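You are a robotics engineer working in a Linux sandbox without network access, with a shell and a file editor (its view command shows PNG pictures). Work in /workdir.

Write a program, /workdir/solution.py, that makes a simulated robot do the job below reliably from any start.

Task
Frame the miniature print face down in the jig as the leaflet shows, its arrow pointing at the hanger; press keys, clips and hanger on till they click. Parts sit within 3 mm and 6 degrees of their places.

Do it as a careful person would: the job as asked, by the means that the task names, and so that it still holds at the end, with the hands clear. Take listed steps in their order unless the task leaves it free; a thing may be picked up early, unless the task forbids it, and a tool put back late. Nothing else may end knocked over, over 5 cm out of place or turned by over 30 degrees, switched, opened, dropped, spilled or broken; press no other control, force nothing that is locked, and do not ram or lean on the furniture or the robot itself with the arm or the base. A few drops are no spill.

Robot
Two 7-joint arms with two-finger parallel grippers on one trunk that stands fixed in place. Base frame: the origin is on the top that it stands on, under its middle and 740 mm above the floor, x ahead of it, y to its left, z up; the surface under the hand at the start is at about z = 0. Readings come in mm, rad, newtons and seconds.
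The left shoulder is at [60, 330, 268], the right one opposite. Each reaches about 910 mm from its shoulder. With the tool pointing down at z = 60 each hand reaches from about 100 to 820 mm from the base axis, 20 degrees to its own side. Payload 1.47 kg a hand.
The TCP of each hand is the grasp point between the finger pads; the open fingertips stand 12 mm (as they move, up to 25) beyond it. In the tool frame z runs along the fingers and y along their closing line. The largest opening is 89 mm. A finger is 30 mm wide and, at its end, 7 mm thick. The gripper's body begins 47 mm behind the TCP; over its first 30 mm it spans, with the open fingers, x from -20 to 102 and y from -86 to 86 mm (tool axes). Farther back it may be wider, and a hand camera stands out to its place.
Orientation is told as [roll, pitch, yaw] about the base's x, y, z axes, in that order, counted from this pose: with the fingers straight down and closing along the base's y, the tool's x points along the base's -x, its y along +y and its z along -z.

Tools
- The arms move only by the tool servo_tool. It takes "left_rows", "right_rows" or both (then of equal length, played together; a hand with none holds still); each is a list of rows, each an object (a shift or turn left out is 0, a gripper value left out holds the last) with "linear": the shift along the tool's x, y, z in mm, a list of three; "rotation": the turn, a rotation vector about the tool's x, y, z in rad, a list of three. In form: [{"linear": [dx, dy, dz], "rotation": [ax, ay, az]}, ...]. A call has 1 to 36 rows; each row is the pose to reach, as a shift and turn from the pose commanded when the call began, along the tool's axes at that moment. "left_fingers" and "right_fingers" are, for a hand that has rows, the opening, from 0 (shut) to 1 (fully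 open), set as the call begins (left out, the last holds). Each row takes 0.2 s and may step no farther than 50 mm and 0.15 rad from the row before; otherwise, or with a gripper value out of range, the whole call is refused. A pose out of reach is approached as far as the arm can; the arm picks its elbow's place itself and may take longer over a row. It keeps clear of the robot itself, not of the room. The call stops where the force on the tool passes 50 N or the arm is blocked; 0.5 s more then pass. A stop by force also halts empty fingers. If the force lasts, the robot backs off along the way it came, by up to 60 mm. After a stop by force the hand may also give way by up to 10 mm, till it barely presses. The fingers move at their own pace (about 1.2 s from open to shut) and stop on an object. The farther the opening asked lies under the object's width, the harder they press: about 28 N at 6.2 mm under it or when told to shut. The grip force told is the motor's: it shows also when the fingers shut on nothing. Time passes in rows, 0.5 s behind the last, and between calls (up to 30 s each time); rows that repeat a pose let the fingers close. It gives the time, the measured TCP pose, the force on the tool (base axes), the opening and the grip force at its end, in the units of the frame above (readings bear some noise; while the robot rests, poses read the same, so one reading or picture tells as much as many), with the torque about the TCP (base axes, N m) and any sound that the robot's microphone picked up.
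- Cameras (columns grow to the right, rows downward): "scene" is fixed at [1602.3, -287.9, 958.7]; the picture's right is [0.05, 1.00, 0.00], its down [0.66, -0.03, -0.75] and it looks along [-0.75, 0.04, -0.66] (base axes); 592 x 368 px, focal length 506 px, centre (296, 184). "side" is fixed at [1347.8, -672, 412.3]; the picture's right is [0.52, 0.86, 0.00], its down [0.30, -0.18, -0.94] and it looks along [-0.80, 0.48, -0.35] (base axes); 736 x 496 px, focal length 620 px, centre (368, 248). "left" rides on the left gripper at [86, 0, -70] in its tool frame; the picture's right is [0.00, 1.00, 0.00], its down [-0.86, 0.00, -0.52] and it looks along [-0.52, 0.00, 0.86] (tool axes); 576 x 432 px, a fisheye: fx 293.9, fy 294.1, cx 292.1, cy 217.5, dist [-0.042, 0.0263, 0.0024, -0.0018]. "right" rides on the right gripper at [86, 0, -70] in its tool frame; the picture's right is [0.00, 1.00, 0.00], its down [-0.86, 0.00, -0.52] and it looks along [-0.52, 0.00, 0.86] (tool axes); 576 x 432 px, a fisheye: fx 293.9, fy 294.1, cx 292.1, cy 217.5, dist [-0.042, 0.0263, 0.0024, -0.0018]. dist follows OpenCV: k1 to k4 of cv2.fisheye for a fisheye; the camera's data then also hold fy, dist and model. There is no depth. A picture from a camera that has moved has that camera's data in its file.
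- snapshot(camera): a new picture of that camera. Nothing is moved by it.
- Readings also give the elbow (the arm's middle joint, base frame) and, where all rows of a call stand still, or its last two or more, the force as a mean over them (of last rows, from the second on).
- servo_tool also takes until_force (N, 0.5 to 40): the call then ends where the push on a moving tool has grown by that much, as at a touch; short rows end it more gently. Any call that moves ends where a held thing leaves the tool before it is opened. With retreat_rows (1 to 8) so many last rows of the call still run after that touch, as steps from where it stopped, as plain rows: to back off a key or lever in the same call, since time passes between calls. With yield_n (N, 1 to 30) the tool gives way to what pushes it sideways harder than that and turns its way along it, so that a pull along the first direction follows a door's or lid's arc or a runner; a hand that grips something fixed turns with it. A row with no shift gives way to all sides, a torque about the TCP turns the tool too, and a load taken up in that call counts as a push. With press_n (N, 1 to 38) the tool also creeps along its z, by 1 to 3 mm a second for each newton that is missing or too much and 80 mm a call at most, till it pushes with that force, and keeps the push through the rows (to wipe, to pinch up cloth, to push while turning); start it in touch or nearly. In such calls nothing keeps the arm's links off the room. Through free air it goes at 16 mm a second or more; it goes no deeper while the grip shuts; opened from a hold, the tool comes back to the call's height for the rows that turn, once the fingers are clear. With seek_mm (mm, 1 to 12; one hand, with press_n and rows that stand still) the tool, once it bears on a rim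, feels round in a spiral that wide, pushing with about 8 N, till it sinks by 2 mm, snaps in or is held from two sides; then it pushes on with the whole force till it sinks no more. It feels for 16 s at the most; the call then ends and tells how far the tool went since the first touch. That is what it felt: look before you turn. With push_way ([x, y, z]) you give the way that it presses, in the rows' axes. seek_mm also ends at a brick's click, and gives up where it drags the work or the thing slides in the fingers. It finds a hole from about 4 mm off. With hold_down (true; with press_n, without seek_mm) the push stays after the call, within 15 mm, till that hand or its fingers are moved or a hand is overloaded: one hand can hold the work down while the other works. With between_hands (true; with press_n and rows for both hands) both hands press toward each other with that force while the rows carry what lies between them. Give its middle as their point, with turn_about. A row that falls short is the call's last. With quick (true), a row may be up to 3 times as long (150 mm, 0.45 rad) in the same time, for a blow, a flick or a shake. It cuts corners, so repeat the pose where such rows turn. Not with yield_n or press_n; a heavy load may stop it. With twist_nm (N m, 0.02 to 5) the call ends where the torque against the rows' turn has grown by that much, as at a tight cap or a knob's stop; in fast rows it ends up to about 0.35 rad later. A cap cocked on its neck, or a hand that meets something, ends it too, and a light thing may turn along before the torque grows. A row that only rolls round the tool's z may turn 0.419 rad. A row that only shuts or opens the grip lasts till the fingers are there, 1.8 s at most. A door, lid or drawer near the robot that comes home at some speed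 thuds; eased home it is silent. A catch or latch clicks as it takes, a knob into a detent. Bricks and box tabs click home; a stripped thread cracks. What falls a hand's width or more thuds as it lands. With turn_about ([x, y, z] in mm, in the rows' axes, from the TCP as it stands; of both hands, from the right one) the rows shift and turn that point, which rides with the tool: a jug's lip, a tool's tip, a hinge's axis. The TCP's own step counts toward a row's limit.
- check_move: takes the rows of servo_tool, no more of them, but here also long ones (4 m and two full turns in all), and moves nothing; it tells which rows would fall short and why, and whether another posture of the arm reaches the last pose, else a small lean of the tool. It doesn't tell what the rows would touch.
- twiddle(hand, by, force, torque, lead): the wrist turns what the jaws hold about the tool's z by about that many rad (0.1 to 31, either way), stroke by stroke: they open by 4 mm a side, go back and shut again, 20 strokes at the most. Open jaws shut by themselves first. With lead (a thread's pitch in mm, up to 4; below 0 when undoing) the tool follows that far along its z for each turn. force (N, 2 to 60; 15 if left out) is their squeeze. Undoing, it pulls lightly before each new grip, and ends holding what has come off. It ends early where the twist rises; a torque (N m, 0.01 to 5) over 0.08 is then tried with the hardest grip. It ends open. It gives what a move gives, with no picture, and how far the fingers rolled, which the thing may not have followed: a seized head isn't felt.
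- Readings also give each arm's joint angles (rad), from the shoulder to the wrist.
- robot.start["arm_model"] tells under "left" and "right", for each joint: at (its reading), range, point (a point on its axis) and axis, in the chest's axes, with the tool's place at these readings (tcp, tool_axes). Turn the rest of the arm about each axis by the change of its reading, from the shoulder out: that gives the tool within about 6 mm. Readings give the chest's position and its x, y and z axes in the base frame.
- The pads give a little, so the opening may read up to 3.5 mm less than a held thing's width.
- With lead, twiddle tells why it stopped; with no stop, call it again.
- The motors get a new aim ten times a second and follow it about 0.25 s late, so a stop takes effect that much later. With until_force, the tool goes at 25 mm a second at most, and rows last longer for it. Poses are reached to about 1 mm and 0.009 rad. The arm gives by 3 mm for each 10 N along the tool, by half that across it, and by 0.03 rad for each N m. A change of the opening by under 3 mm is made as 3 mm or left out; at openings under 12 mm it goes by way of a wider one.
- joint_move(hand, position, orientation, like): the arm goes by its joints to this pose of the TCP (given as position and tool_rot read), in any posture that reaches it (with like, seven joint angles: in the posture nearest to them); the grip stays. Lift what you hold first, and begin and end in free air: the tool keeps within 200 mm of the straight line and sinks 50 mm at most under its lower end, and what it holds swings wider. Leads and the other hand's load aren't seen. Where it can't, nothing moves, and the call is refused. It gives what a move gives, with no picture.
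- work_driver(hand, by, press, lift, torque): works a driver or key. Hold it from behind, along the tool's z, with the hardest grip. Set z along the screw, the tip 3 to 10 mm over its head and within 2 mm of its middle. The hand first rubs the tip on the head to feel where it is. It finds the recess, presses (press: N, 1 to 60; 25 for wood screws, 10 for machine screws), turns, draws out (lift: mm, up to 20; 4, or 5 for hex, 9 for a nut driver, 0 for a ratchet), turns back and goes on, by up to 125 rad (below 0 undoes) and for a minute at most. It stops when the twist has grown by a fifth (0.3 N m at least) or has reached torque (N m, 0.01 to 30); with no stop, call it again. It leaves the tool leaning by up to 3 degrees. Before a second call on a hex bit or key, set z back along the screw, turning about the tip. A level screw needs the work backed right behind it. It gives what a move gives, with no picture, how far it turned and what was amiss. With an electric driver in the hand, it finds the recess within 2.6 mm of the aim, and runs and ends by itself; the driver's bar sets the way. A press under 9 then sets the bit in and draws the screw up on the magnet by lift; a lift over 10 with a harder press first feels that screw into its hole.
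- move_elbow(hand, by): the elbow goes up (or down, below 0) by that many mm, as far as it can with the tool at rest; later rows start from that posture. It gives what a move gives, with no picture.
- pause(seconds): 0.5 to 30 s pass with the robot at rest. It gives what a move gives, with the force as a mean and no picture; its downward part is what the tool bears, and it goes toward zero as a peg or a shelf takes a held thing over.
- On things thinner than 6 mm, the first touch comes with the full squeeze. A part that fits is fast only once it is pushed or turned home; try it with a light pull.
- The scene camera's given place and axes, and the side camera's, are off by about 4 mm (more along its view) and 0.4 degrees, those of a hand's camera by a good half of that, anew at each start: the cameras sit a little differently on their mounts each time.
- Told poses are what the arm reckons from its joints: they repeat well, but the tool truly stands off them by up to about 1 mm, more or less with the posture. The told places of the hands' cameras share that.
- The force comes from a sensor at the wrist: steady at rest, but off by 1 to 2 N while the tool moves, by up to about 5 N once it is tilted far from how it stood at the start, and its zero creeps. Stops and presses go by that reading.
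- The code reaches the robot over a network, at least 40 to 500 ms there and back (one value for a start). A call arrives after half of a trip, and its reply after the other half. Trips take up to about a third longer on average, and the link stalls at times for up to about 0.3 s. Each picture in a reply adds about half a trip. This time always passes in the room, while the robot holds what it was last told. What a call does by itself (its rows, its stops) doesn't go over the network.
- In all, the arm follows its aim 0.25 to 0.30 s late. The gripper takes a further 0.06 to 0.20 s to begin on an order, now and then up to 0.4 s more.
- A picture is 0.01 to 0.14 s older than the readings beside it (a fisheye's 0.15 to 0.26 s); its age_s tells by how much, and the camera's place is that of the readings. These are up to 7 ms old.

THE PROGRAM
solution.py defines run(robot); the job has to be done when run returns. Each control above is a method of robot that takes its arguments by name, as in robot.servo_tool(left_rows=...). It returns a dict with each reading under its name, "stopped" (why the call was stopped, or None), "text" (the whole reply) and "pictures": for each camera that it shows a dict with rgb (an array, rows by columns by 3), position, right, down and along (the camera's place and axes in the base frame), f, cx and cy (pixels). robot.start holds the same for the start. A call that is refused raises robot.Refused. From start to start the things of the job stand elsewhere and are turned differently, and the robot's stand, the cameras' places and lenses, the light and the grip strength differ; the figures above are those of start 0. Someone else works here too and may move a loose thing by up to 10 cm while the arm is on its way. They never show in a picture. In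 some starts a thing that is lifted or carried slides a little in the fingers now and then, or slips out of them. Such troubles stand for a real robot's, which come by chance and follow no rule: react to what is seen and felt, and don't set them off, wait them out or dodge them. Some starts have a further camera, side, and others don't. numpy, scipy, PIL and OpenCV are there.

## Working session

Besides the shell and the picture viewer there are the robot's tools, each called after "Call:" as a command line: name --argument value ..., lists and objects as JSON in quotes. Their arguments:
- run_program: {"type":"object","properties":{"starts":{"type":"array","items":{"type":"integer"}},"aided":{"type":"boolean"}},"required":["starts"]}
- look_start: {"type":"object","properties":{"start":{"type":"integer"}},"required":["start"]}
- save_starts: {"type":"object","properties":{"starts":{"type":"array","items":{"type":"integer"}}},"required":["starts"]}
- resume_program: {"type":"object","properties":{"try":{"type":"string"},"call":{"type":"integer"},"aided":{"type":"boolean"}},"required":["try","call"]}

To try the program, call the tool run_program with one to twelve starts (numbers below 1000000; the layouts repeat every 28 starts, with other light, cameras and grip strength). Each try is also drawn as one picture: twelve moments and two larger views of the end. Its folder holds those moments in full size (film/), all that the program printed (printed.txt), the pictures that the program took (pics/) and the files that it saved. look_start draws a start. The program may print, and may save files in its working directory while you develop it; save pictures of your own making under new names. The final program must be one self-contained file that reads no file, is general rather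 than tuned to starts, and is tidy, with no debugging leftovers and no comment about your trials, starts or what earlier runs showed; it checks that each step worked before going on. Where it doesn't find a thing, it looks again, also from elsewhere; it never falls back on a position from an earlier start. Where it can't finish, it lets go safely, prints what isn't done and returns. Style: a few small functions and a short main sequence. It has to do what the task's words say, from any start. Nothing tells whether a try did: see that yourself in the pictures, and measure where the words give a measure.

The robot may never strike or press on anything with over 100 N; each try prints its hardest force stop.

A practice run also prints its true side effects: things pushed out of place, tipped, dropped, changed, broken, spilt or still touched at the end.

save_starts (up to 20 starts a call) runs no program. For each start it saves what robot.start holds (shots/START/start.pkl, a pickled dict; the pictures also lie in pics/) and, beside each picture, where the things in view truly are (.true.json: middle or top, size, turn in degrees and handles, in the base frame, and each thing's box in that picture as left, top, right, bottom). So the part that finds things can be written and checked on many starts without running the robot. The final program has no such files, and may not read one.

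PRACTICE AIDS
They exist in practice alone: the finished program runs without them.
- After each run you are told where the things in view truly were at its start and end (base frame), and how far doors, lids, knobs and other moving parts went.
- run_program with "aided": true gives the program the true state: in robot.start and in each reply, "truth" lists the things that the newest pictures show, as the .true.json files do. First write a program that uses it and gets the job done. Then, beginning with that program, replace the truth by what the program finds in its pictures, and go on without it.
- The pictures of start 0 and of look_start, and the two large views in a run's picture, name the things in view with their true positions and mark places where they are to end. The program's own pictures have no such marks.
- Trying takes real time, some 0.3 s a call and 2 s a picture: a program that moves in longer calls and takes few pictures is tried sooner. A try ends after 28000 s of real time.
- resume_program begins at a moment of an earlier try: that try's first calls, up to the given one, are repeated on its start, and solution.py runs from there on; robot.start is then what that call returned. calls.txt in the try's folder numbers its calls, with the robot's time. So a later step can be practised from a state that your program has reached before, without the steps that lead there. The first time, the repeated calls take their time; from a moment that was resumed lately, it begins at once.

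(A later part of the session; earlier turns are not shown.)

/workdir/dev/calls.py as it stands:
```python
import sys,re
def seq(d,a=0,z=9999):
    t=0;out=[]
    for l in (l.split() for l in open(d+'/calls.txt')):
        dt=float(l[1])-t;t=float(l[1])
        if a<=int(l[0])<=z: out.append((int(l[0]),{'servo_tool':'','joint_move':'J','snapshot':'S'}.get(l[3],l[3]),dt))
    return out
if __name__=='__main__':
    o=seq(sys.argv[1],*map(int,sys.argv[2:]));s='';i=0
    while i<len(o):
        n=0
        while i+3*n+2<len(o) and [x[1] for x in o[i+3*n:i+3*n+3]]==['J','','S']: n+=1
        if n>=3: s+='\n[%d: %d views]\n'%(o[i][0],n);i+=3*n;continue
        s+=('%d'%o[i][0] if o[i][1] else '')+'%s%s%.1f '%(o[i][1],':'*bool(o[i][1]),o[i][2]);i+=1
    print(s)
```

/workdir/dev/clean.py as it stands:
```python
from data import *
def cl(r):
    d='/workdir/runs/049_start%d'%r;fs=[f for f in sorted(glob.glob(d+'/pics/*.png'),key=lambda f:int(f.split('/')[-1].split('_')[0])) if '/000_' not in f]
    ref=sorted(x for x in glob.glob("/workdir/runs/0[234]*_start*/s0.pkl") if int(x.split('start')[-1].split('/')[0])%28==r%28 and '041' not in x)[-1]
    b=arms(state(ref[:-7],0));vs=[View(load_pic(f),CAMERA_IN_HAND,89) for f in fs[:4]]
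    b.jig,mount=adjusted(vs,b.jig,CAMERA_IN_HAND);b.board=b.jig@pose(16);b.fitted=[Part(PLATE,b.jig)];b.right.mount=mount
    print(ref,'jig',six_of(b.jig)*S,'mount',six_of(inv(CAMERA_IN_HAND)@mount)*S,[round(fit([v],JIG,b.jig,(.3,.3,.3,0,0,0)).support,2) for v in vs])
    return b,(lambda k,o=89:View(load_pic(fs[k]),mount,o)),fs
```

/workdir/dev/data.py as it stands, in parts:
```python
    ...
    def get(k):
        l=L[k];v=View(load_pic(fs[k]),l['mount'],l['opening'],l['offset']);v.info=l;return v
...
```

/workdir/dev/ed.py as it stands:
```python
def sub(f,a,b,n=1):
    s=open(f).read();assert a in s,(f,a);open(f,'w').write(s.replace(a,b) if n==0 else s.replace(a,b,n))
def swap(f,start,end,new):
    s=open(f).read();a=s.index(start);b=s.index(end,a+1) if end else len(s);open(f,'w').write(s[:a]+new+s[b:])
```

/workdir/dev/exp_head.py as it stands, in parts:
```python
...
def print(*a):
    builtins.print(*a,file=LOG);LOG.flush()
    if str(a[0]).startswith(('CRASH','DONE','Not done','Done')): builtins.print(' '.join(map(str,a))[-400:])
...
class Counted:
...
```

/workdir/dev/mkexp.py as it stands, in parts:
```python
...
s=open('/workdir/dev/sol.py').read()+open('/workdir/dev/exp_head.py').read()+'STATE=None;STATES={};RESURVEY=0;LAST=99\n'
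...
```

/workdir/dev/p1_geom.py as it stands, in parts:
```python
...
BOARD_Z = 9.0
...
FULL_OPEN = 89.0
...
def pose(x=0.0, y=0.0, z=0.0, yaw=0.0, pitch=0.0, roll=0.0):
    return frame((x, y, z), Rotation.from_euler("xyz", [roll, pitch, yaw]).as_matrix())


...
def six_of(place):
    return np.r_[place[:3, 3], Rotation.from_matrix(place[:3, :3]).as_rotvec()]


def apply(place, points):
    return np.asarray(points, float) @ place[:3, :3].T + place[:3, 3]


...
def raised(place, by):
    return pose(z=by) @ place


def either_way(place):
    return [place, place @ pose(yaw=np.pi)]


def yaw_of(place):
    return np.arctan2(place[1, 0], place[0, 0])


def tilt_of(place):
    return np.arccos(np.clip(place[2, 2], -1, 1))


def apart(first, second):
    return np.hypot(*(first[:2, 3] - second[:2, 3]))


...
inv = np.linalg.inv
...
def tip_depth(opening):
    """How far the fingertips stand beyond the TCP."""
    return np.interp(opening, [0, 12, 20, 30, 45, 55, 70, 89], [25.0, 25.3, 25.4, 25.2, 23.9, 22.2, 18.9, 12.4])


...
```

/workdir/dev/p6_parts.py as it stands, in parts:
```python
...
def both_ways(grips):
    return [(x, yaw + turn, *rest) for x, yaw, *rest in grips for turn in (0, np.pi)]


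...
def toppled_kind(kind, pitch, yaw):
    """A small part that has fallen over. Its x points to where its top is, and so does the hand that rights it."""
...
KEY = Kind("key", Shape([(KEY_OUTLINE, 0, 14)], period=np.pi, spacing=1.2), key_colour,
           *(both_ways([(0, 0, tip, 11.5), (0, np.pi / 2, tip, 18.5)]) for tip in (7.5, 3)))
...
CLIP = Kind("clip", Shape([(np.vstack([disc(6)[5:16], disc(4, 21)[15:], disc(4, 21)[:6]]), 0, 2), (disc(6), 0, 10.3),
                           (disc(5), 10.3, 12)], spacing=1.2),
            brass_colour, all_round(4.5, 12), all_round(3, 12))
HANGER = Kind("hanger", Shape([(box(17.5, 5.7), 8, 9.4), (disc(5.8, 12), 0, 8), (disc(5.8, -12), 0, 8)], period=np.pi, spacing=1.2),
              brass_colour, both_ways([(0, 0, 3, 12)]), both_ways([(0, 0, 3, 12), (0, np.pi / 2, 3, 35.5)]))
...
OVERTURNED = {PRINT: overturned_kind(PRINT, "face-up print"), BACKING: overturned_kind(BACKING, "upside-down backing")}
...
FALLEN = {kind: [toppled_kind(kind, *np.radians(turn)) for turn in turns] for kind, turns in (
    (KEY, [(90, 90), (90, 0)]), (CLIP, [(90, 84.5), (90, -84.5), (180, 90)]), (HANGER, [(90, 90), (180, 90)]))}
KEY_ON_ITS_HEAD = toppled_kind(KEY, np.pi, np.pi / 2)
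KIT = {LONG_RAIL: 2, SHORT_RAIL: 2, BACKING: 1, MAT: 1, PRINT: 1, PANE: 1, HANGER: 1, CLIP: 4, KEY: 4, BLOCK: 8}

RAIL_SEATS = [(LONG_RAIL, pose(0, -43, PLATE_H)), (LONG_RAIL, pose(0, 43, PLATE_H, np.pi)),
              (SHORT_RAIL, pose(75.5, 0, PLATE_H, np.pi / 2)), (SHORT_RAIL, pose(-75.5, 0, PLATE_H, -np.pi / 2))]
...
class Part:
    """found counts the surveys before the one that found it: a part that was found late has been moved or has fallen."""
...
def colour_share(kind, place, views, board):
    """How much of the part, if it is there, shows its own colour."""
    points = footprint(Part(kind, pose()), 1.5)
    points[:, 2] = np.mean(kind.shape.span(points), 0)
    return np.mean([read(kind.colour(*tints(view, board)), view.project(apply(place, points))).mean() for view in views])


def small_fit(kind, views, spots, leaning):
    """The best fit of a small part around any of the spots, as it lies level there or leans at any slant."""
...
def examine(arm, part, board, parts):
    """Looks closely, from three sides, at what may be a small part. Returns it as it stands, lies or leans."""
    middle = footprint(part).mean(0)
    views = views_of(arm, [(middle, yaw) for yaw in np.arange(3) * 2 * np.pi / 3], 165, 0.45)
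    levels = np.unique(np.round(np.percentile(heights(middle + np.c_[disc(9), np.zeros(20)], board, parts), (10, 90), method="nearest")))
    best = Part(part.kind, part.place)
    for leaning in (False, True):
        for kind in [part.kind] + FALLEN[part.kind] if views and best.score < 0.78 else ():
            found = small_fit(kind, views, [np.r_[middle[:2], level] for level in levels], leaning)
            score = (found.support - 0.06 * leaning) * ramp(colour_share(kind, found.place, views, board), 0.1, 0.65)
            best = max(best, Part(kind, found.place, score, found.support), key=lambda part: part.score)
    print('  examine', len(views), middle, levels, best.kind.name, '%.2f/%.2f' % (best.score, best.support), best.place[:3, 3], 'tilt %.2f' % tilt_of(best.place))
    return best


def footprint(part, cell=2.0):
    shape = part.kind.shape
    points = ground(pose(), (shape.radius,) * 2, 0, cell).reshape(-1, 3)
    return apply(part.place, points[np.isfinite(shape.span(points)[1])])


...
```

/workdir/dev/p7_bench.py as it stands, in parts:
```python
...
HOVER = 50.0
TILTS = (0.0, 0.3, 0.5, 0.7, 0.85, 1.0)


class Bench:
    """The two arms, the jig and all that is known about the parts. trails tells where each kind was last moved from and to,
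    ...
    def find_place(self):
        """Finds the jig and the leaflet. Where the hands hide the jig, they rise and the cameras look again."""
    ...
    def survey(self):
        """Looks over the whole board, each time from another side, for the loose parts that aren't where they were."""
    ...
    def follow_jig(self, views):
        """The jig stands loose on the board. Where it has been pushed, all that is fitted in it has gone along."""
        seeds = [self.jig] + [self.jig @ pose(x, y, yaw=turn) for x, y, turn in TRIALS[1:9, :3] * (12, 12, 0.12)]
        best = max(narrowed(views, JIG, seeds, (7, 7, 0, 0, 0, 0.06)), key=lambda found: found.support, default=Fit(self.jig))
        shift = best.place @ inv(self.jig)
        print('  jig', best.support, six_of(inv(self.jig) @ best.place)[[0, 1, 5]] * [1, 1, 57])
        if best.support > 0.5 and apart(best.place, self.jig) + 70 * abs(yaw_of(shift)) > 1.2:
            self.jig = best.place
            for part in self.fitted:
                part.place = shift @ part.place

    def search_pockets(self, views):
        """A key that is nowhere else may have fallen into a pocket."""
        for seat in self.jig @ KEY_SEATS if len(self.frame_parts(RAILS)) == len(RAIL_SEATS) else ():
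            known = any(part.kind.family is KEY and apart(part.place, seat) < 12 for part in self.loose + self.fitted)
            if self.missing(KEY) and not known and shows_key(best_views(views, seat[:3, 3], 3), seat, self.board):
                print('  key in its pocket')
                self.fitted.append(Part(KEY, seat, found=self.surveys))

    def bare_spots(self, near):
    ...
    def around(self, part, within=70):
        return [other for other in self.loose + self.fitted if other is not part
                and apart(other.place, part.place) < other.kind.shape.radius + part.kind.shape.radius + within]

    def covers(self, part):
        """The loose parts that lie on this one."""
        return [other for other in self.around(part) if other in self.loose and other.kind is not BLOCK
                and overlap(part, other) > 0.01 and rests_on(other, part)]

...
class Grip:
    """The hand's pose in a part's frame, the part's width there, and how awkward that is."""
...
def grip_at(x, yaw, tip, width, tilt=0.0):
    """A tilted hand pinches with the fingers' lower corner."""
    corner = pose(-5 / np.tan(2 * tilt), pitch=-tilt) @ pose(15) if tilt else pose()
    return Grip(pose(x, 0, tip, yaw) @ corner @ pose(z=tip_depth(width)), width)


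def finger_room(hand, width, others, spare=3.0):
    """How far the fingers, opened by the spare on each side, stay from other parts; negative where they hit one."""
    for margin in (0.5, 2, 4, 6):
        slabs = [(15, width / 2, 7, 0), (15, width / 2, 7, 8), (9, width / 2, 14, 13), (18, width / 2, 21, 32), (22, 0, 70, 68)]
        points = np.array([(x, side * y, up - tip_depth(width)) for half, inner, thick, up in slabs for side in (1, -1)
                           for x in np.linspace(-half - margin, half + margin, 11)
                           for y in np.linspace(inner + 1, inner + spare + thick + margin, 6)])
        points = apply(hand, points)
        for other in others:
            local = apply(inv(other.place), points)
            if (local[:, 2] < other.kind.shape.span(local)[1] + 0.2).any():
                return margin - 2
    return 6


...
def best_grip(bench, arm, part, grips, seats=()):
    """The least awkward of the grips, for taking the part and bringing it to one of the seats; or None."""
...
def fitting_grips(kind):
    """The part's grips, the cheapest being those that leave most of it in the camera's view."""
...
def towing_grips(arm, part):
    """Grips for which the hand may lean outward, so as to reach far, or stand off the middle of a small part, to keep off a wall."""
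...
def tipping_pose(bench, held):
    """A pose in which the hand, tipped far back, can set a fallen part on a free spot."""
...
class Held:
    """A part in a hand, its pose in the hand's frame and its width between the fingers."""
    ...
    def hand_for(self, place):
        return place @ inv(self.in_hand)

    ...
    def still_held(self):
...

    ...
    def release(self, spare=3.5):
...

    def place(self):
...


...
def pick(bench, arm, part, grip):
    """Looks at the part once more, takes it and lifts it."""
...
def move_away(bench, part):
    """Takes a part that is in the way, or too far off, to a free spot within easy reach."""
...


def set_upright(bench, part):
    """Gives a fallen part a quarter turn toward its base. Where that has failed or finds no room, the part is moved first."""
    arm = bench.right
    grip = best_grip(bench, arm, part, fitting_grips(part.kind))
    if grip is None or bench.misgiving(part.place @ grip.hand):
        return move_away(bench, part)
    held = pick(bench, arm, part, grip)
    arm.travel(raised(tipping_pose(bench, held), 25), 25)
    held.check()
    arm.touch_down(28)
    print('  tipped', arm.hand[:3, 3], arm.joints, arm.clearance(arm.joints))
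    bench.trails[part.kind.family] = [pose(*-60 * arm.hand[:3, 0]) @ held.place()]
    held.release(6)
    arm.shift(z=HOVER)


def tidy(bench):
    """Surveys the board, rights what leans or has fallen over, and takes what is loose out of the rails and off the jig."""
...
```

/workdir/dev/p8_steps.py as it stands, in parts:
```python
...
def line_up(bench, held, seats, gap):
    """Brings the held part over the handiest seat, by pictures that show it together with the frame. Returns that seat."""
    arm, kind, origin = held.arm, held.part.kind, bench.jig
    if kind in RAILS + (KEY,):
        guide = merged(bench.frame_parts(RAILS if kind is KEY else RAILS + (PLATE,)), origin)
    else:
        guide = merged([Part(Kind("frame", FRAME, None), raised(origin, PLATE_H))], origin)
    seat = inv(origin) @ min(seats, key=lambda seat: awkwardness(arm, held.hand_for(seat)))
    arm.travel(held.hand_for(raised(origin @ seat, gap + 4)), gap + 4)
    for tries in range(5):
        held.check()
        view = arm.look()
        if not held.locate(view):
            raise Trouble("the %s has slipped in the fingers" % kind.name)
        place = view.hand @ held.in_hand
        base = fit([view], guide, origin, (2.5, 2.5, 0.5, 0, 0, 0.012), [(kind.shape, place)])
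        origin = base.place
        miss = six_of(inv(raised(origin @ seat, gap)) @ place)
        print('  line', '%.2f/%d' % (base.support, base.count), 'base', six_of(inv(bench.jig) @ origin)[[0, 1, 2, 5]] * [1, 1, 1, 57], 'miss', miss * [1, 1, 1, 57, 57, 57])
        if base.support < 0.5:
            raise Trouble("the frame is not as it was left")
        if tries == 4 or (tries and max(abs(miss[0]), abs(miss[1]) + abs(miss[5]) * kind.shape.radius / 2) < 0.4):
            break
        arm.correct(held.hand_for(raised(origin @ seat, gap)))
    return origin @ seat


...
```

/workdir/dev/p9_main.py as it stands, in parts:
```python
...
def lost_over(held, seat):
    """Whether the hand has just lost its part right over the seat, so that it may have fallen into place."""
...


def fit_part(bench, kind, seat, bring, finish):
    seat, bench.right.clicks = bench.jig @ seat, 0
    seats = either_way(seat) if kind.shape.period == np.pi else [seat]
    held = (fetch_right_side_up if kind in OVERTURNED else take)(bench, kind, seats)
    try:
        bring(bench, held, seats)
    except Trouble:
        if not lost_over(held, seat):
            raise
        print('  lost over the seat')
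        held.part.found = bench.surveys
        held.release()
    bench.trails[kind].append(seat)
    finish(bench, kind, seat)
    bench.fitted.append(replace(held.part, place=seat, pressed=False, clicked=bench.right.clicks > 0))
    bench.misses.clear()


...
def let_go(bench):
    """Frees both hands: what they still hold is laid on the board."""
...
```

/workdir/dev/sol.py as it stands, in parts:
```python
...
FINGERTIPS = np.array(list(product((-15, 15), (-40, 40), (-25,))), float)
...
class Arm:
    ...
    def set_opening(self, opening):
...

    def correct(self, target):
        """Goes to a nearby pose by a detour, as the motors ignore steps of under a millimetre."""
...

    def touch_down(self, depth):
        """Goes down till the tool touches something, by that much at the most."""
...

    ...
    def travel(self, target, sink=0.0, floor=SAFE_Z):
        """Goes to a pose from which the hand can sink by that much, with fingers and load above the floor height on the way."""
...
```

```bash
cd /workdir/dev; diff <(cat p[0-9]_*.py) <(cat bak_049/p[0-9]_*.py) && echo same; cat /tmp/o1.txt; cat mkexp.py; cat e_drop.py; sed -n '/def toppled/,/^    def \|^def /p;/^class Shape/,/def span/p' p1_geom.py | head -90
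```

```text
same
/workdir/runs/036_start51/s0.pkl jig [ 531.21 -261.02    9.     -0.     -0.     44.93] mount [ 0.35 -3.2  -1.4   0.15 -0.11 -0.07] [np.float32(0.95), np.float32(0.81), np.float32(0.94), np.float32(0.89)]
633 [ 696.71 -281.51    8.83] 0 0.48 t0.06 | 1 0.37 t0.00 | 2 0.44 t0.21 | 3 0.40 t0.00 | [ 9.7 -0.  -0. ] | 0L 0.55 t0.52 | 1L 0.47 t0.94 | 2L 0.50 t0.98 | 3L 0.84 t0.47 | [ 6.85 -0.47 -0.06]
745 [ 621.25 -134.27    8.88] 0 0.39 t0.00 | 1 0.31 t0.00 | 2 0.32 t0.00 | 3 0.77 t0.41 | [ 6.66 -0.4  -0.05] | 0L 0.49 t0.42 | 1L 0.44 t0.88 | 2L 0.43 t0.90 | 3L 0.81 t0.47 | [ 6.9  -0.47 -0.06]
856 [579.02 -92.24   8.86] 0 0.36 t0.00 | 1 0.32 t0.00 | 2 0.32 t0.00 | 3 0.40 t0.00 | [ 9.97 -0.    0.  ] | 0L 0.50 t0.44 | 1L 0.41 t0.88 | 2L 0.49 t1.05 | 3L 0.82 t0.47 | [ 6.88 -0.46  0.06]
import sys,pickle,base64,subprocess,glob,numpy as np
# usage: mkexp.py body.py [run:step] [NAME=value ...]
subprocess.run(['sh','/workdir/dev/mk.sh'],cwd='/workdir/dev')
s=open('/workdir/dev/sol.py').read()+open('/workdir/dev/exp_head.py').read()+'STATE=None;STATES={};RESURVEY=0;LAST=99\n'
for a in sys.argv[2:]:
    if '=' in a: s+=a+'\n';continue
    r,n=a.split(':');n,_,c=n.partition('@');d=sorted(glob.glob('/workdir/runs/%s'%r))[-1];st=pickle.load(open(d+'/s%s.pkl'%n,'rb'))
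    if c: st['call']=int(c)
    t=[float(l.split()[1]) for l in open(d+'/calls.txt') if l.split()[0]==str(st['call'])][0];print('resume',d.split('/')[-1],'at call',st['call'],t)
    s+='import base64\nSTATES[%f]=pickle.loads(base64.b64decode(%r))\n'%(t,base64.b64encode(pickle.dumps(st)))
open('/workdir/solution.py','w').write(s+open(sys.argv[1]).read())
FAULTS=globals().get('FAULTS',0);PLAN={};SEEN=[];NOW=[0]
def drop(held,why):
    a=held.arm;w=a.opening;print('FAULT',why,held.part.kind.name,np.round(apply(inv(B.jig),(a.hand@held.in_hand)[:3,3])))
    a.set_opening(w+16);a.set_opening(max(w-7,0));raise Trouble('dropped')
_line=line_up
def line_up(b,held,seats,gap):
    f=PLAN.pop(NOW[0],None);a=held.arm
    if f=='lift': drop(held,f)
    if f=='transit':
        p=a.hand@held.in_hand;u=RNG.uniform(.3,.95);q=pose(*(p[:2,3]*(1-u)+u*seats[0][:2,3]),SAFE_Z+8,yaw_of(p)+RNG.uniform(-.6,.6))
        a.travel(held.hand_for(q));drop(held,f)
    if f=='edge':
        p=a.hand@held.in_hand;U=np.linspace(0,1,50)[:,None];Q=p[:2,3]*(1-U)+U*seats[0][:2,3];J=abs(apply(inv(b.jig),np.c_[Q,0*U]))[:,:2]
        i=np.argmax((J<np.array([106.7,74.1])+RNG.uniform(-12,25)*min(1,held.part.kind.shape.radius/40)).all(1))
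        a.travel(held.hand_for(pose(*Q[i],SAFE_Z+2,yaw_of(p)+U[i,0]*wrap(yaw_of(seats[0])-yaw_of(p),np.pi))));drop(held,f)
    if f=='topple': a.travel(raised(tipping_pose(b,held),25+RNG.uniform(0,30)),25);drop(held,f)
    g=_line(b,held,seats,gap)
    if f=='line': a.shift(*RNG.uniform(-2,2,2),4,hold=1);drop(held,f)
    if f=='offset':
        m=pose(*(RNG.uniform(1.2,3.5,2)*RNG.choice([-1,1],2)*RNG.permutation([1,RNG.choice([0,1])])));print('FAULT offset',m[:2,3]);a.correct(held.hand_for(raised(g@m,gap)))
    if f in('turn','snapped'):
        print('FAULT',f);a.correct(held.hand_for(raised(g@pose(yaw=RNG.choice([-.16,.16])),gap)));SKIP[:]=[1]*(f=='snapped')
    return g
SKIP=[];_aim=aim_clip
def aim_clip(b,seat,slack):
    if SKIP: SKIP.pop();return
    return _aim(b,seat,slack)
_swing=swing_up
def swing_up(arm,hand):
    _swing(arm,hand)
    if PLAN.get(NOW[0])=='hand' and arm.held: PLAN.pop(NOW[0]);drop(arm.held,'hand')
import inspect as _i
MINF=[0]
def cycles(b):
    n=0;kinds=[HANGER,CLIP,HANGER,CLIP,CLIP,HANGER,CLIP,HANGER];kinds=kinds[RNG.integers(2):]
    for kind in kinds:
        if b.robot.n>CAP: break
        n+=1;dump(b,'s%d'%(900+n));print('STEP',900+n,kind.name,'call',b.robot.n);MINF[0]=0;b.misses.clear();dropped=False
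        for attempt in range(7):
            try:
                if attempt: let_go(b);tidy(b)
                held=take(b,kind)
                if dropped: print('RECOVERED',kind.name,attempt,b.robot.n);put_down(b,held);break
                for _ in range(30):
                    side=RNG.integers(4);o=RNG.uniform(-14,3);u=RNG.uniform(-1,1)
                    p=((106.7+o)*(1-2*side),74*u) if side<2 else (106*u,(74.1+o)*(5-2*side))
                    h=held.hand_for(raised(b.jig@pose(*p,yaw=RNG.uniform(-3.14,3.14)),RNG.uniform(36,60)))
                    if b.right.room(h,50)>15: break
                b.right.travel(h);dropped=True;MINF[0]=b.surveys*(kind is CLIP);drop(held,'edge')
            except (Trouble,b.robot.Refused) as t:
                print('TROUBLE',t,b.robot.n)
                if b.robot.n>CAP+250: return
        else: print('FAILED',kind.name);return
def run(robot):
    global B,RNG,STATE
    if STATES: STATE=STATES[min(STATES,key=lambda t:abs(t-robot.start['time_s']))]
    RNG=np.random.default_rng(int(abs(np.sum(robot.start['pictures'].get('scene',{}).get('position',robot.start['right_position'])))*100)+FAULTS)
    import json
    FULL=np.allclose(robot.start['pictures']['scene']['position'],P1002,atol=.3)
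    if not FULL:
        for k in RNG.permutation([4,5,6,7])[:RNG.integers(1,3)]: PLAN[int(k)]='topple'
    print('PLAN',PLAN,FULL)
    robot=Counted(robot,STATE['call'] if STATE else 0)
    try:
        if STATE: b=restore(robot,STATE)
        else: b=Bench(robot);b.find_place()
        B=b
        if not STATE or RESURVEY: b.survey()
        while steps_left(b):
            n=NOW[0]=[s is steps_left(b)[0] for s in STEPS].index(True)
            if not FULL and n>7 and all(k.pressed or k.clicked for k in b.frame_parts([KEY])): cycles(b);break
            if robot.n>CAP+250 and not FULL: break
            if n>LAST or len(SEEN)>=globals().get('COUNT',999): break
            m=n+100*SEEN.count(n);SEEN.append(n);dump(b,'s%d'%m);print('STEP',m,STEPS[n][0].name,'call',robot.n)
            do_next_step(b)
    except Trouble as e: print('Not done',e)
    except Exception as e: print('CRASH',traceback.format_exc())
    dump(b,'s99')
    try:
        if steps_left(b): give_up(b)
    except Exception as e: print('CRASH',traceback.format_exc())
    print('DONE',len(b.fitted)-1,b.flaws+[p.kind.name+' no click' for p in b.frame_parts(FALLEN) if not p.clicked])
class Shape:
    """A solid made of upright prisms (outline, bottom, top), less any holes right through it."""
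    CELL = 0.2

    def __init__(self, prisms, holes=(), period=2 * np.pi, spacing=2.0, skip=lambda points: np.zeros(len(points), bool)):
        self.period = period
        self.prisms = [(self._anticlockwise(outline), low, high) for outline, low, high in prisms]
        self.holes = [(self._anticlockwise(outline)[::-1], low, high) for outline, low, high in holes]
        corners = np.vstack([outline for outline, _, _ in self.prisms])
        self.low, self.high = corners.min(0) - 1, corners.max(0) + 1
        self.height = max(high for _, _, high in self.prisms)
        self.radius = np.hypot(*corners.T).max()
        self._rasterise()
        edges = np.vstack([self._edges(*prism, spacing) for prism in self.prisms + self.holes])
        buried = self.contains(edges[:, :3] + 0.6 * (edges[:, 6:9] + edges[:, 9:]))
        self.edges = edges[~buried & ~skip(edges[:, :3])]

    @staticmethod
    def _anticlockwise(outline):
        outline = np.array(outline, float)
        return outline if cv2.contourArea(outline.astype(np.float32), True) > 0 else outline[::-1]

    def _rasterise(self):
        size = tuple(((self.high - self.low) / self.CELL).astype(int)[::-1])
        self.under, self.top = np.full(size, np.inf, np.float32), np.full(size, -np.inf, np.float32)
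        for outline, low, high in self.prisms:
            mask = np.zeros(size, np.uint8)
            for polygon, value in [(outline, 1)] + [(hole[0], 0) for hole in self.holes]:
                cv2.fillPoly(mask, [np.round((polygon - self.low) / self.CELL).astype(np.int32)], value)
            inside = cv2.erode(mask, np.ones((3, 3), np.uint8)) > 0
            self.under[inside] = np.minimum(self.under[inside], low)
            self.top[inside] = np.maximum(self.top[inside], high)

    @staticmethod
    def _edges(outline, low, high, spacing):
        """Rows of point, direction and the normals of the two faces that meet there."""
        sides = np.roll(outline, -1, 0) - outline
        lengths = np.hypot(*sides.T)
        along = np.c_[sides / lengths[:, None], np.zeros(len(sides))]
        out = np.cross(along, (0, 0, 1))
        shares = lambda length: (np.arange(max(1, int(length / spacing))) + 1) / (max(1, int(length / spacing)) + 1)
        rows = []
        for k, corner in enumerate(outline):
            for share, (z, up) in product(shares(lengths[k]), ((low, -1), (high, 1))):
                rows.append(np.r_[corner + share * sides[k], z, along[k], out[k], 0, 0, up])
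            for share in shares(high - low) if high - low > 3 else ():
                rows.append(np.r_[corner, low + share * (high - low), 0, 0, 1, out[k - 1], out[k]])
        return np.array(rows)

    def span(self, points):
    def toppled(self, turn):
        """The same solid as it lies after such a turn."""
        points = apply(turn, self.edges[:, :3])
        size = np.ptp(points, axis=0)
        link = pose(*(-points.min(0) - size * (0.5, 0.5, 0))) @ turn
        shape = Shape([(box(*size[:2] / 2), 0, size[2])], spacing=100)
        rows, cols, levels = np.meshgrid(*map(np.arange, shape.top.shape), np.arange(0, size[2], 0.3), indexing="ij")
        grid = np.stack([cols * self.CELL + shape.low[0], rows * self.CELL + shape.low[1], levels], -1)
        inside = self.contains(apply(inv(link), grid))
        shape.under, shape.top = np.where(inside, levels, np.inf).min(2), np.where(inside, levels, -np.inf).max(2)
        shape.edges = self.moved_edges(link)
        return shape


def rail_shape(half):
```

```bash
cd /workdir/runs; grep -l "pluck fallen clip" */log.txt | while read f; do echo "== $f"; grep -v '^   #' $f | grep -E -A7 "pluck fallen clip" | grep -E "pluck|put down|examine 3.*clip 0\.[6-9]|pick fallen|grip " | cut -c1-150; done | head -80; echo; grep -h -E "examine 3.*fallen clip 0\.[6-9]" */log.txt | awk '{print $NF}' | sort | uniq -c | tr '\n' ' '; cat /workdir/dev/exp_head.py | head -60
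```

```text
== 036_start46/log.txt
  pluck fallen clip 22 12.4 20.6 [ 0.18  0.39 -2.2 ]
  put down [ 70. 123.] -1.9593576074671102
  examine 3 [ 491.32 -124.04    9.  ] [9.] fallen clip 0.72/0.78 [ 490.42 -122.23    7.47] tilt 0.48
  pluck fallen clip 22 19.2 26.9 [1.57 2.69 6.13]
  examine 3 [ 494.64 -127.98    9.  ] [9.] fallen clip 0.67/0.73 [ 493.61 -126.08    7.39] tilt 0.49
  pluck fallen clip 22 12.4 21.4 [ 0.34  0.4  -2.35]
  put down [ 97. 126.] -2.213433959717566
  examine 3 [ 512.21 -103.28    9.  ] [9.] fallen clip 0.71/0.77 [ 509.22 -103.46    7.28] tilt 0.49
  pluck fallen clip 22 3.2 16.1 [1.35 3.86 9.75]
  examine 3 [ 520.19 -105.1     9.  ] [9.] fallen clip 0.68/0.74 [ 518.31 -104.27    7.49] tilt 0.46
  pluck fallen clip 22 0.0 16.4 [ 1.53  3.3  10.87]
  examine 3 [ 527.63 -111.7     9.  ] [9.] fallen clip 0.75/0.81 [ 526.8  -109.04    7.46] tilt 0.48
  pluck fallen clip 22 0.0 22.0 [ 1.57  4.56 10.15]
  examine 3 [ 532.78 -118.58    9.  ] [9.] fallen clip 0.70/0.76 [ 531.91 -117.13    7.27] tilt 0.48
  pluck fallen clip 22 12.4 20.1 [ 0.86  0.52 -2.35]
  put down [103. 123.] -2.3067465822007254
  examine 3 [ 514.74 -100.71    9.  ] [9.] fallen clip 0.74/0.80 [514.41 -98.72   7.64] tilt 0.47
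  pluck fallen clip 22 0.0 19.5 [ 2.84  5.28 10.26]
  examine 3 [ 516.04 -107.34    9.  ] [9.] fallen clip 0.77/0.83 [ 515.63 -105.38    7.41] tilt 0.47
  pluck fallen clip 22 0.0 22.1 [2.27 0.62 7.99]
  examine 3 [ 514.15 -112.83    9.  ] [9.] fallen clip 0.77/0.77 [ 516.58 -114.59    9.1 ] tilt 0.00
== 048_start1018/log.txt
  pluck fallen clip 31.43350624352722 11.6 28.2 [0.79 0.3  0.93]
  put down [ 55. 144.] 1.1520008504808512
  examine 3 [ 431.74 -147.82    9.  ] [9.] fallen clip 0.71/0.71 [ 432.43 -149.85    9.17] tilt 0.00
  pick fallen clip support 0.71 [-0.21  0.06 -0.17 -0.01] cost 0.9 tilt 0.0 width 30 twist 0.075

     20 0.00       1 0.44       1 0.46       2 0.47       3 0.48       3 0.49 
import pickle,copy,traceback,builtins
np.set_printoptions(precision=2,suppress=True,linewidth=200)
LOG=open('log.txt','w');LOOKS=[];SHORT=[]
def print(*a):
    builtins.print(*a,file=LOG);LOG.flush()
    if str(a[0]).startswith(('CRASH','DONE','Not done','Done')): builtins.print(' '.join(map(str,a))[-400:])
_note=Arm._note
def _n2(s,r):
    _note(s,r)
    x=[l[:130] for l in s.text.split('\n') if not l.startswith(('time_s','left_','right_','chest','right joints','left joints','hardest','stops so','the right tool went')) and 'as much as was asked' not in l and 'it sank and bears' not in l]
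    if x and r is not s.robot.start: print('   !!',x)
Arm._note=_n2
_look=Arm.look
def _l2(s):
    v=_look(s);h=s.held
    LOOKS.append(dict(side=s.side,call=s.robot.n,mount=s.mount,opening=s.opening,offset=np.mean(s.offsets,0)-(0,0,s._height_error(s.hand)),kind=h and h.part.kind.name,in_hand=h and h.in_hand,lens={k:x for k,x in v.lens.items() if k!='rgb'}))
    pickle.dump(LOOKS,open('looks.pkl','wb'));print('   #%d'%(len(LOOKS)-1))
    return v
Arm.look=_l2
class Counted:
    def __init__(s,r,n=0): s.r,s.n,s.start,s.Refused=r,n,r.start,r.Refused
    def __getattr__(s,k):
        def f(**a):
            out=getattr(s.r,k)(**a);s.n+=1;return out
        return f
def dump(b,name):
    arms={a.side:{k:v for k,v in vars(a).items() if k not in('robot','held')} for a in(b.right,b.left)}
    pickle.dump(dict(jig=b.jig,board=b.board,surveys=b.surveys,arms=arms,call=b.right.robot.n,depth_error=b.depth_error,**{k:[(p.kind.name,p.place,p.found,p.pressed,p.clicked) for p in getattr(b,k)] for k in('loose','fitted','rests')}),open(name+'.pkl','wb'))
def restore(robot,d):
    K={k.name:k for k in list(KIT)+[PLATE,REST,*OVERTURNED.values()]+sum(FALLEN.values(),[])};K['head']=KEY_ON_ITS_HEAD;b=Bench.__new__(Bench);b.surveys=1;b.flaws=[];b.misses=[];b.trails={k:[] for k in KIT};b.robot=robot;b.depth_error=d.get('depth_error',0.);b.jig=np.array(d['jig']);b.board=d.get('board',b.jig@pose(16));b.surveys=d.get('surveys',1)
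    for s in('right','left'):
        a=Arm.__new__(Arm);a.clicks=0;a.slope=0.;vars(a).update(copy.deepcopy(d['arms'][s]));a.robot=robot;a.held=None;setattr(b,s,a)
        if abs(a.joints-robot.start[s+'_joint angles']).max()>.01: a._note(robot.start);a.goal=a.hand
    for k in('loose','fitted','rests'): setattr(b,k,[Part(K[n],np.array(p),0,0,*(r or (0,k=='fitted',k=='fitted'))) for n,p,*r in d.get(k,[])])
    return b
```

```bash
cd /workdir/dev; cat > /tmp/e2.py <<'E'
from ed import *
sub('p6_parts.py','''(CLIP, [(90, 84.5), (90, -84.5), (180, 90)]), (HANGER, [(90, 90), (180, 90)]))}
KEY_ON_ITS_HEAD = toppled_kind(KEY, np.pi, np.pi / 2)
''','''(CLIP, [(90, 84.5), (90, -84.5)]), (HANGER, [(90, 90), (180, 90)]))}
KEY_ON_ITS_HEAD = toppled_kind(KEY, np.pi, np.pi / 2)
CLIP_LEAN = 0.47
CLIP_ON_ITS_HEAD = replace(toppled_kind(CLIP, np.pi + CLIP_LEAN, np.pi), grips=[(3.2, 0, 0.8, 12, -CLIP_LEAN)], tows=both_ways([(-8, 0, 3, 12)]))
FALLEN[CLIP].append(CLIP_ON_ITS_HEAD)
''')
sub('p7_bench.py','''    """A tilted hand pinches with the fingers' lower corner."""
    corner = pose(-5 / np.tan(2 * tilt), pitch=-tilt) @ pose(15) if tilt else pose()''','''    """A hand that is tilted back, or forward by a tilt below 0, pinches with the fingers' lower corner."""
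    corner = pose(-5 / np.tan(2 * tilt), pitch=-tilt) @ pose(15 * np.sign(tilt)) if tilt else pose()''')
sub('p7_bench.py','''    """How far the fingers, opened by the spare on each side, stay from other parts; negative where they hit one."""''','''    """How far the fingers, opened by the spare on each side, stay from other parts; negative where they or the camera hit one."""''')
sub('p7_bench.py','''        points = apply(hand, points)
        for other in others:''','''        points = apply(hand, np.vstack([points, UNDER_CAMERA]))
        for other in others:''')
sub('p7_bench.py','''TILTS = (0.0, 0.3, 0.5, 0.7, 0.85, 1.0)
''','''TILTS = (0.0, 0.3, 0.5, 0.7, 0.85, 1.0)
UNDER_CAMERA = np.array(list(product(range(62, 110, 9), range(-36, 37, 9), [44])), float)
''')
swap('p7_bench.py','''        shift = best.place @ inv(self.jig)
''','''    def search_pockets''','''        print('  jig', best.support, six_of(inv(self.jig) @ best.place)[[0, 1, 5]] * [1, 1, 57])
        if best.support > 0.5:
            self.move_jig(best.place, 1.2)

    def move_jig(self, seen, slack):
        """Notes the jig's new place, if it is seen to be off by more than the slack."""
        shift = pose(*seen[:2, 3], self.jig[2, 3], yaw_of(seen)) @ inv(self.jig)
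        if apart(seen, self.jig) + 70 * abs(yaw_of(shift)) > slack:
            print('  jig moved', six_of(inv(self.jig) @ seen)[[0, 1, 5]] * [1, 1, 57])
            self.jig = shift @ self.jig
            for part in self.fitted:
                part.place = shift @ part.place

''')
sub('p8_steps.py','''        arm.correct(held.hand_for(raised(origin @ seat, gap)))
    return origin @ seat''','''        arm.correct(held.hand_for(raised(origin @ seat, gap)))
    bench.move_jig(origin, 2.0)
    return origin @ seat''')
swap('p9_main.py','def fit_part(','    bench.trails[kind].append(seat)','''def seats_for(bench, kind, seat):
    return either_way(bench.jig @ seat) if kind.shape.period == np.pi else [bench.jig @ seat]


def fit_part(bench, kind, seat, bring, finish):
    bench.right.clicks = 0
    held = (fetch_right_side_up if kind in OVERTURNED else take)(bench, kind, seats_for(bench, kind, seat))
    try:
        bring(bench, held, seats_for(bench, kind, seat))
    except Trouble:
        if not lost_over(held, bench.jig @ seat):
            raise
        print('  lost over the seat')
        held.part.found = bench.surveys
        held.release()
    seat = bench.jig @ seat
''')
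sub('p7_bench.py','''    held.release(6)
    arm.shift(z=HOVER)
''','''    held.release(6)
    if part.kind is CLIP_ON_ITS_HEAD and KNOCK[0]:
        arm.shift(*18 * arm.hand[:2, 1], 15, speed=40)
    arm.shift(z=HOVER)
''')
E
PYTHONPATH=.:$PYTHONPATH python3 /tmp/e2.py; sed -n '/^def pose/,/^def /p;/^def apart/,/^def /p' p1_geom.py
cat > e_head.py <<'E'
KNOCK=[1]
def refind(b,at):
    for p in [p for p in b.loose if p.kind.family is CLIP and apart(p.place,at)<25]: b.loose.remove(p)
    b.right.set_opening(FULL_OPEN)
    p=examine(b.right,Part(CLIP,pose(*at[:2,3],BOARD_Z)@pose(-7)),b.board,b.around(Part(CLIP,at)))
    print('FOUND',([CLIP]+FALLEN[CLIP]).index(p.kind),'%.2f'%p.score,'tilt %.2f'%tilt_of(p.place),p.place[:2,3]-at[:2,3],b.robot.n);b.loose.append(p);b.misses.clear();return p
LAST_HELD=[None];_rel=Held.release
def _r(s,spare=3.5):
    sh=s.part.kind.shape;LAST_HELD[0]=pose(*apply(s.place(),np.r_[(sh.low+sh.high)/2,sh.height/2]));_rel(s,spare)
Held.release=_r
def tip(b,p,grips):
    g=best_grip(b,b.right,p,grips)
    if g is None: return False
    held=pick(b,b.right,p,g);b.right.travel(raised(tipping_pose(b,held),25),25);b.right.touch_down(28);held.release(6);b.right.shift(z=HOVER);return True
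def run(robot):
    robot=Counted(robot);KNOCK[0]=int(abs(np.sum(robot.start['pictures']['scene']['position']))*100)%3>0;print('KNOCK',KNOCK)
    try:
        b=Bench(robot);b.find_place();b.survey()
        lengthwise=lambda: [Grip(pose(9.5,0,1.0,y)@pose(9,0,tip_depth(31)),31) for y in (np.pi/2,-np.pi/2)]
        clips=[(best_grip(b,b.right,p,lengthwise()),p) for p in b.loose if p.kind is CLIP and not b.covers(p)]
        p=min((c for c in clips if c[0]),key=lambda c:c[0].cost)[1];heads=0
        while robot.n<CAP:
            try:
                if p.kind is CLIP_ON_ITS_HEAD:
                    print('RIGHTING',robot.n);heads+=1;set_upright(b,p)
                elif heads>1: break
                elif p.kind is CLIP:
                    if not tip(b,p,lengthwise()): move_away(b,p)
                else:
                    x,y,t,w=p.kind.grips[0]
                    if not tip(b,p,[grip_at(-x,np.pi,t,w)]): break
                p=refind(b,LAST_HELD[0])
            except Trouble as t:
                print('TROUBLE',t,robot.n);at=pose(*footprint(p).mean(0));h=b.right.held and b.right.held.still_held();let_go(b);p=refind(b,LAST_HELD[0] if h else at)
            if p.score<.5: break
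    except Exception as e: print('CRASH',traceback.format_exc())
    raise RuntimeError('end of experiment')
E
python3 mkexp.py e_head.py CAP=175
cat > /tmp/t5.py <<'E'
import sys;sys.path.insert(0,'/workdir/dev')
from clean import *
import calls,sol
r=1031;b,get,fs=cl(r);snaps=[c[0] for c in calls.seq('/workdir/runs/049_start%d'%r) if c[1]=='S']
H=CLIP_ON_ITS_HEAD;print(H.shape.low,H.shape.high,H.shape.height,H.family.name,H.name)
b.loose=[];b.fitted+=[Part(k,b.jig@s) for k,s in RAIL_SEATS];b.right.load=FINGERTIPS
for last in (745,856,1078):
    k=snaps.index(last);vs=[get(i) for i in (k-2,k-1,k)];v=vs[0].place;p=v[:3,3]+v[:3,2]*165
    f=small_fit(H,vs,[np.r_[p[:2],9]],False);P=Part(H,f.place);g=best_grip(b,b.right,P,fitting_grips(H));t=best_grip(b,b.right,P,towing_grips(b.right,P))
    print(last,f.support,colour_share(H,f.place,vs,b.board),six_of(f.place)*S,tilt_of(f.place),g and g.cost,t and t.cost,flush=True)
g=fitting_grips(H)[0];print(apply(g.hand,np.array([(15,0,-tip_depth(12)),(-15,0,-tip_depth(12))])),apply(g.hand,UNDER_CAMERA)[:,2].min())
pts=apply(inv(g.hand),H.shape.edges[:,:3])+(0,0,tip_depth(12));print(pts.min(0),pts.max(0))
E
timeout 120 python3 /tmp/t5.py
```

```text
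def pose(x=0.0, y=0.0, z=0.0, yaw=0.0, pitch=0.0, roll=0.0):
    return frame((x, y, z), Rotation.from_euler("xyz", [roll, pitch, yaw]).as_matrix())


def frame(position, axes):
def apart(first, second):
    return np.hypot(*(first[:2, 3] - second[:2, 3]))


def wrap(angle, period=2 * np.pi):
/workdir/runs/036_start51/s0.pkl jig [ 531.21 -261.02    9.     -0.     -0.     44.93] mount [ 0.35 -3.2  -1.4   0.15 -0.11 -0.07] [np.float32(0.95), np.float32(0.81), np.float32(0.94), np.float32(0.89)]
[-17.04  -7.  ] [17.04  7.  ] 15.71178226049877 clip fallen clip
745 0.75472033 0.86385536 [ 617.61 -135.02    8.89   -0.      0.    -72.67] 0.0 None 0.8
856 0.76128656 0.8838896 [574.89 -92.52   8.84   0.    -0.   -70.94] 0.0 None 0.8
1078 0.7665949 0.8454554 [570.92 -75.96   8.86  -0.     0.   -75.19] 0.0 None 0.8
[[  6.85   0.     0.8 ]
 [-19.9    0.    14.39]] 20.920144117062016
[-8.15 -6.   -6.96] [22.75  6.    5.04]
```

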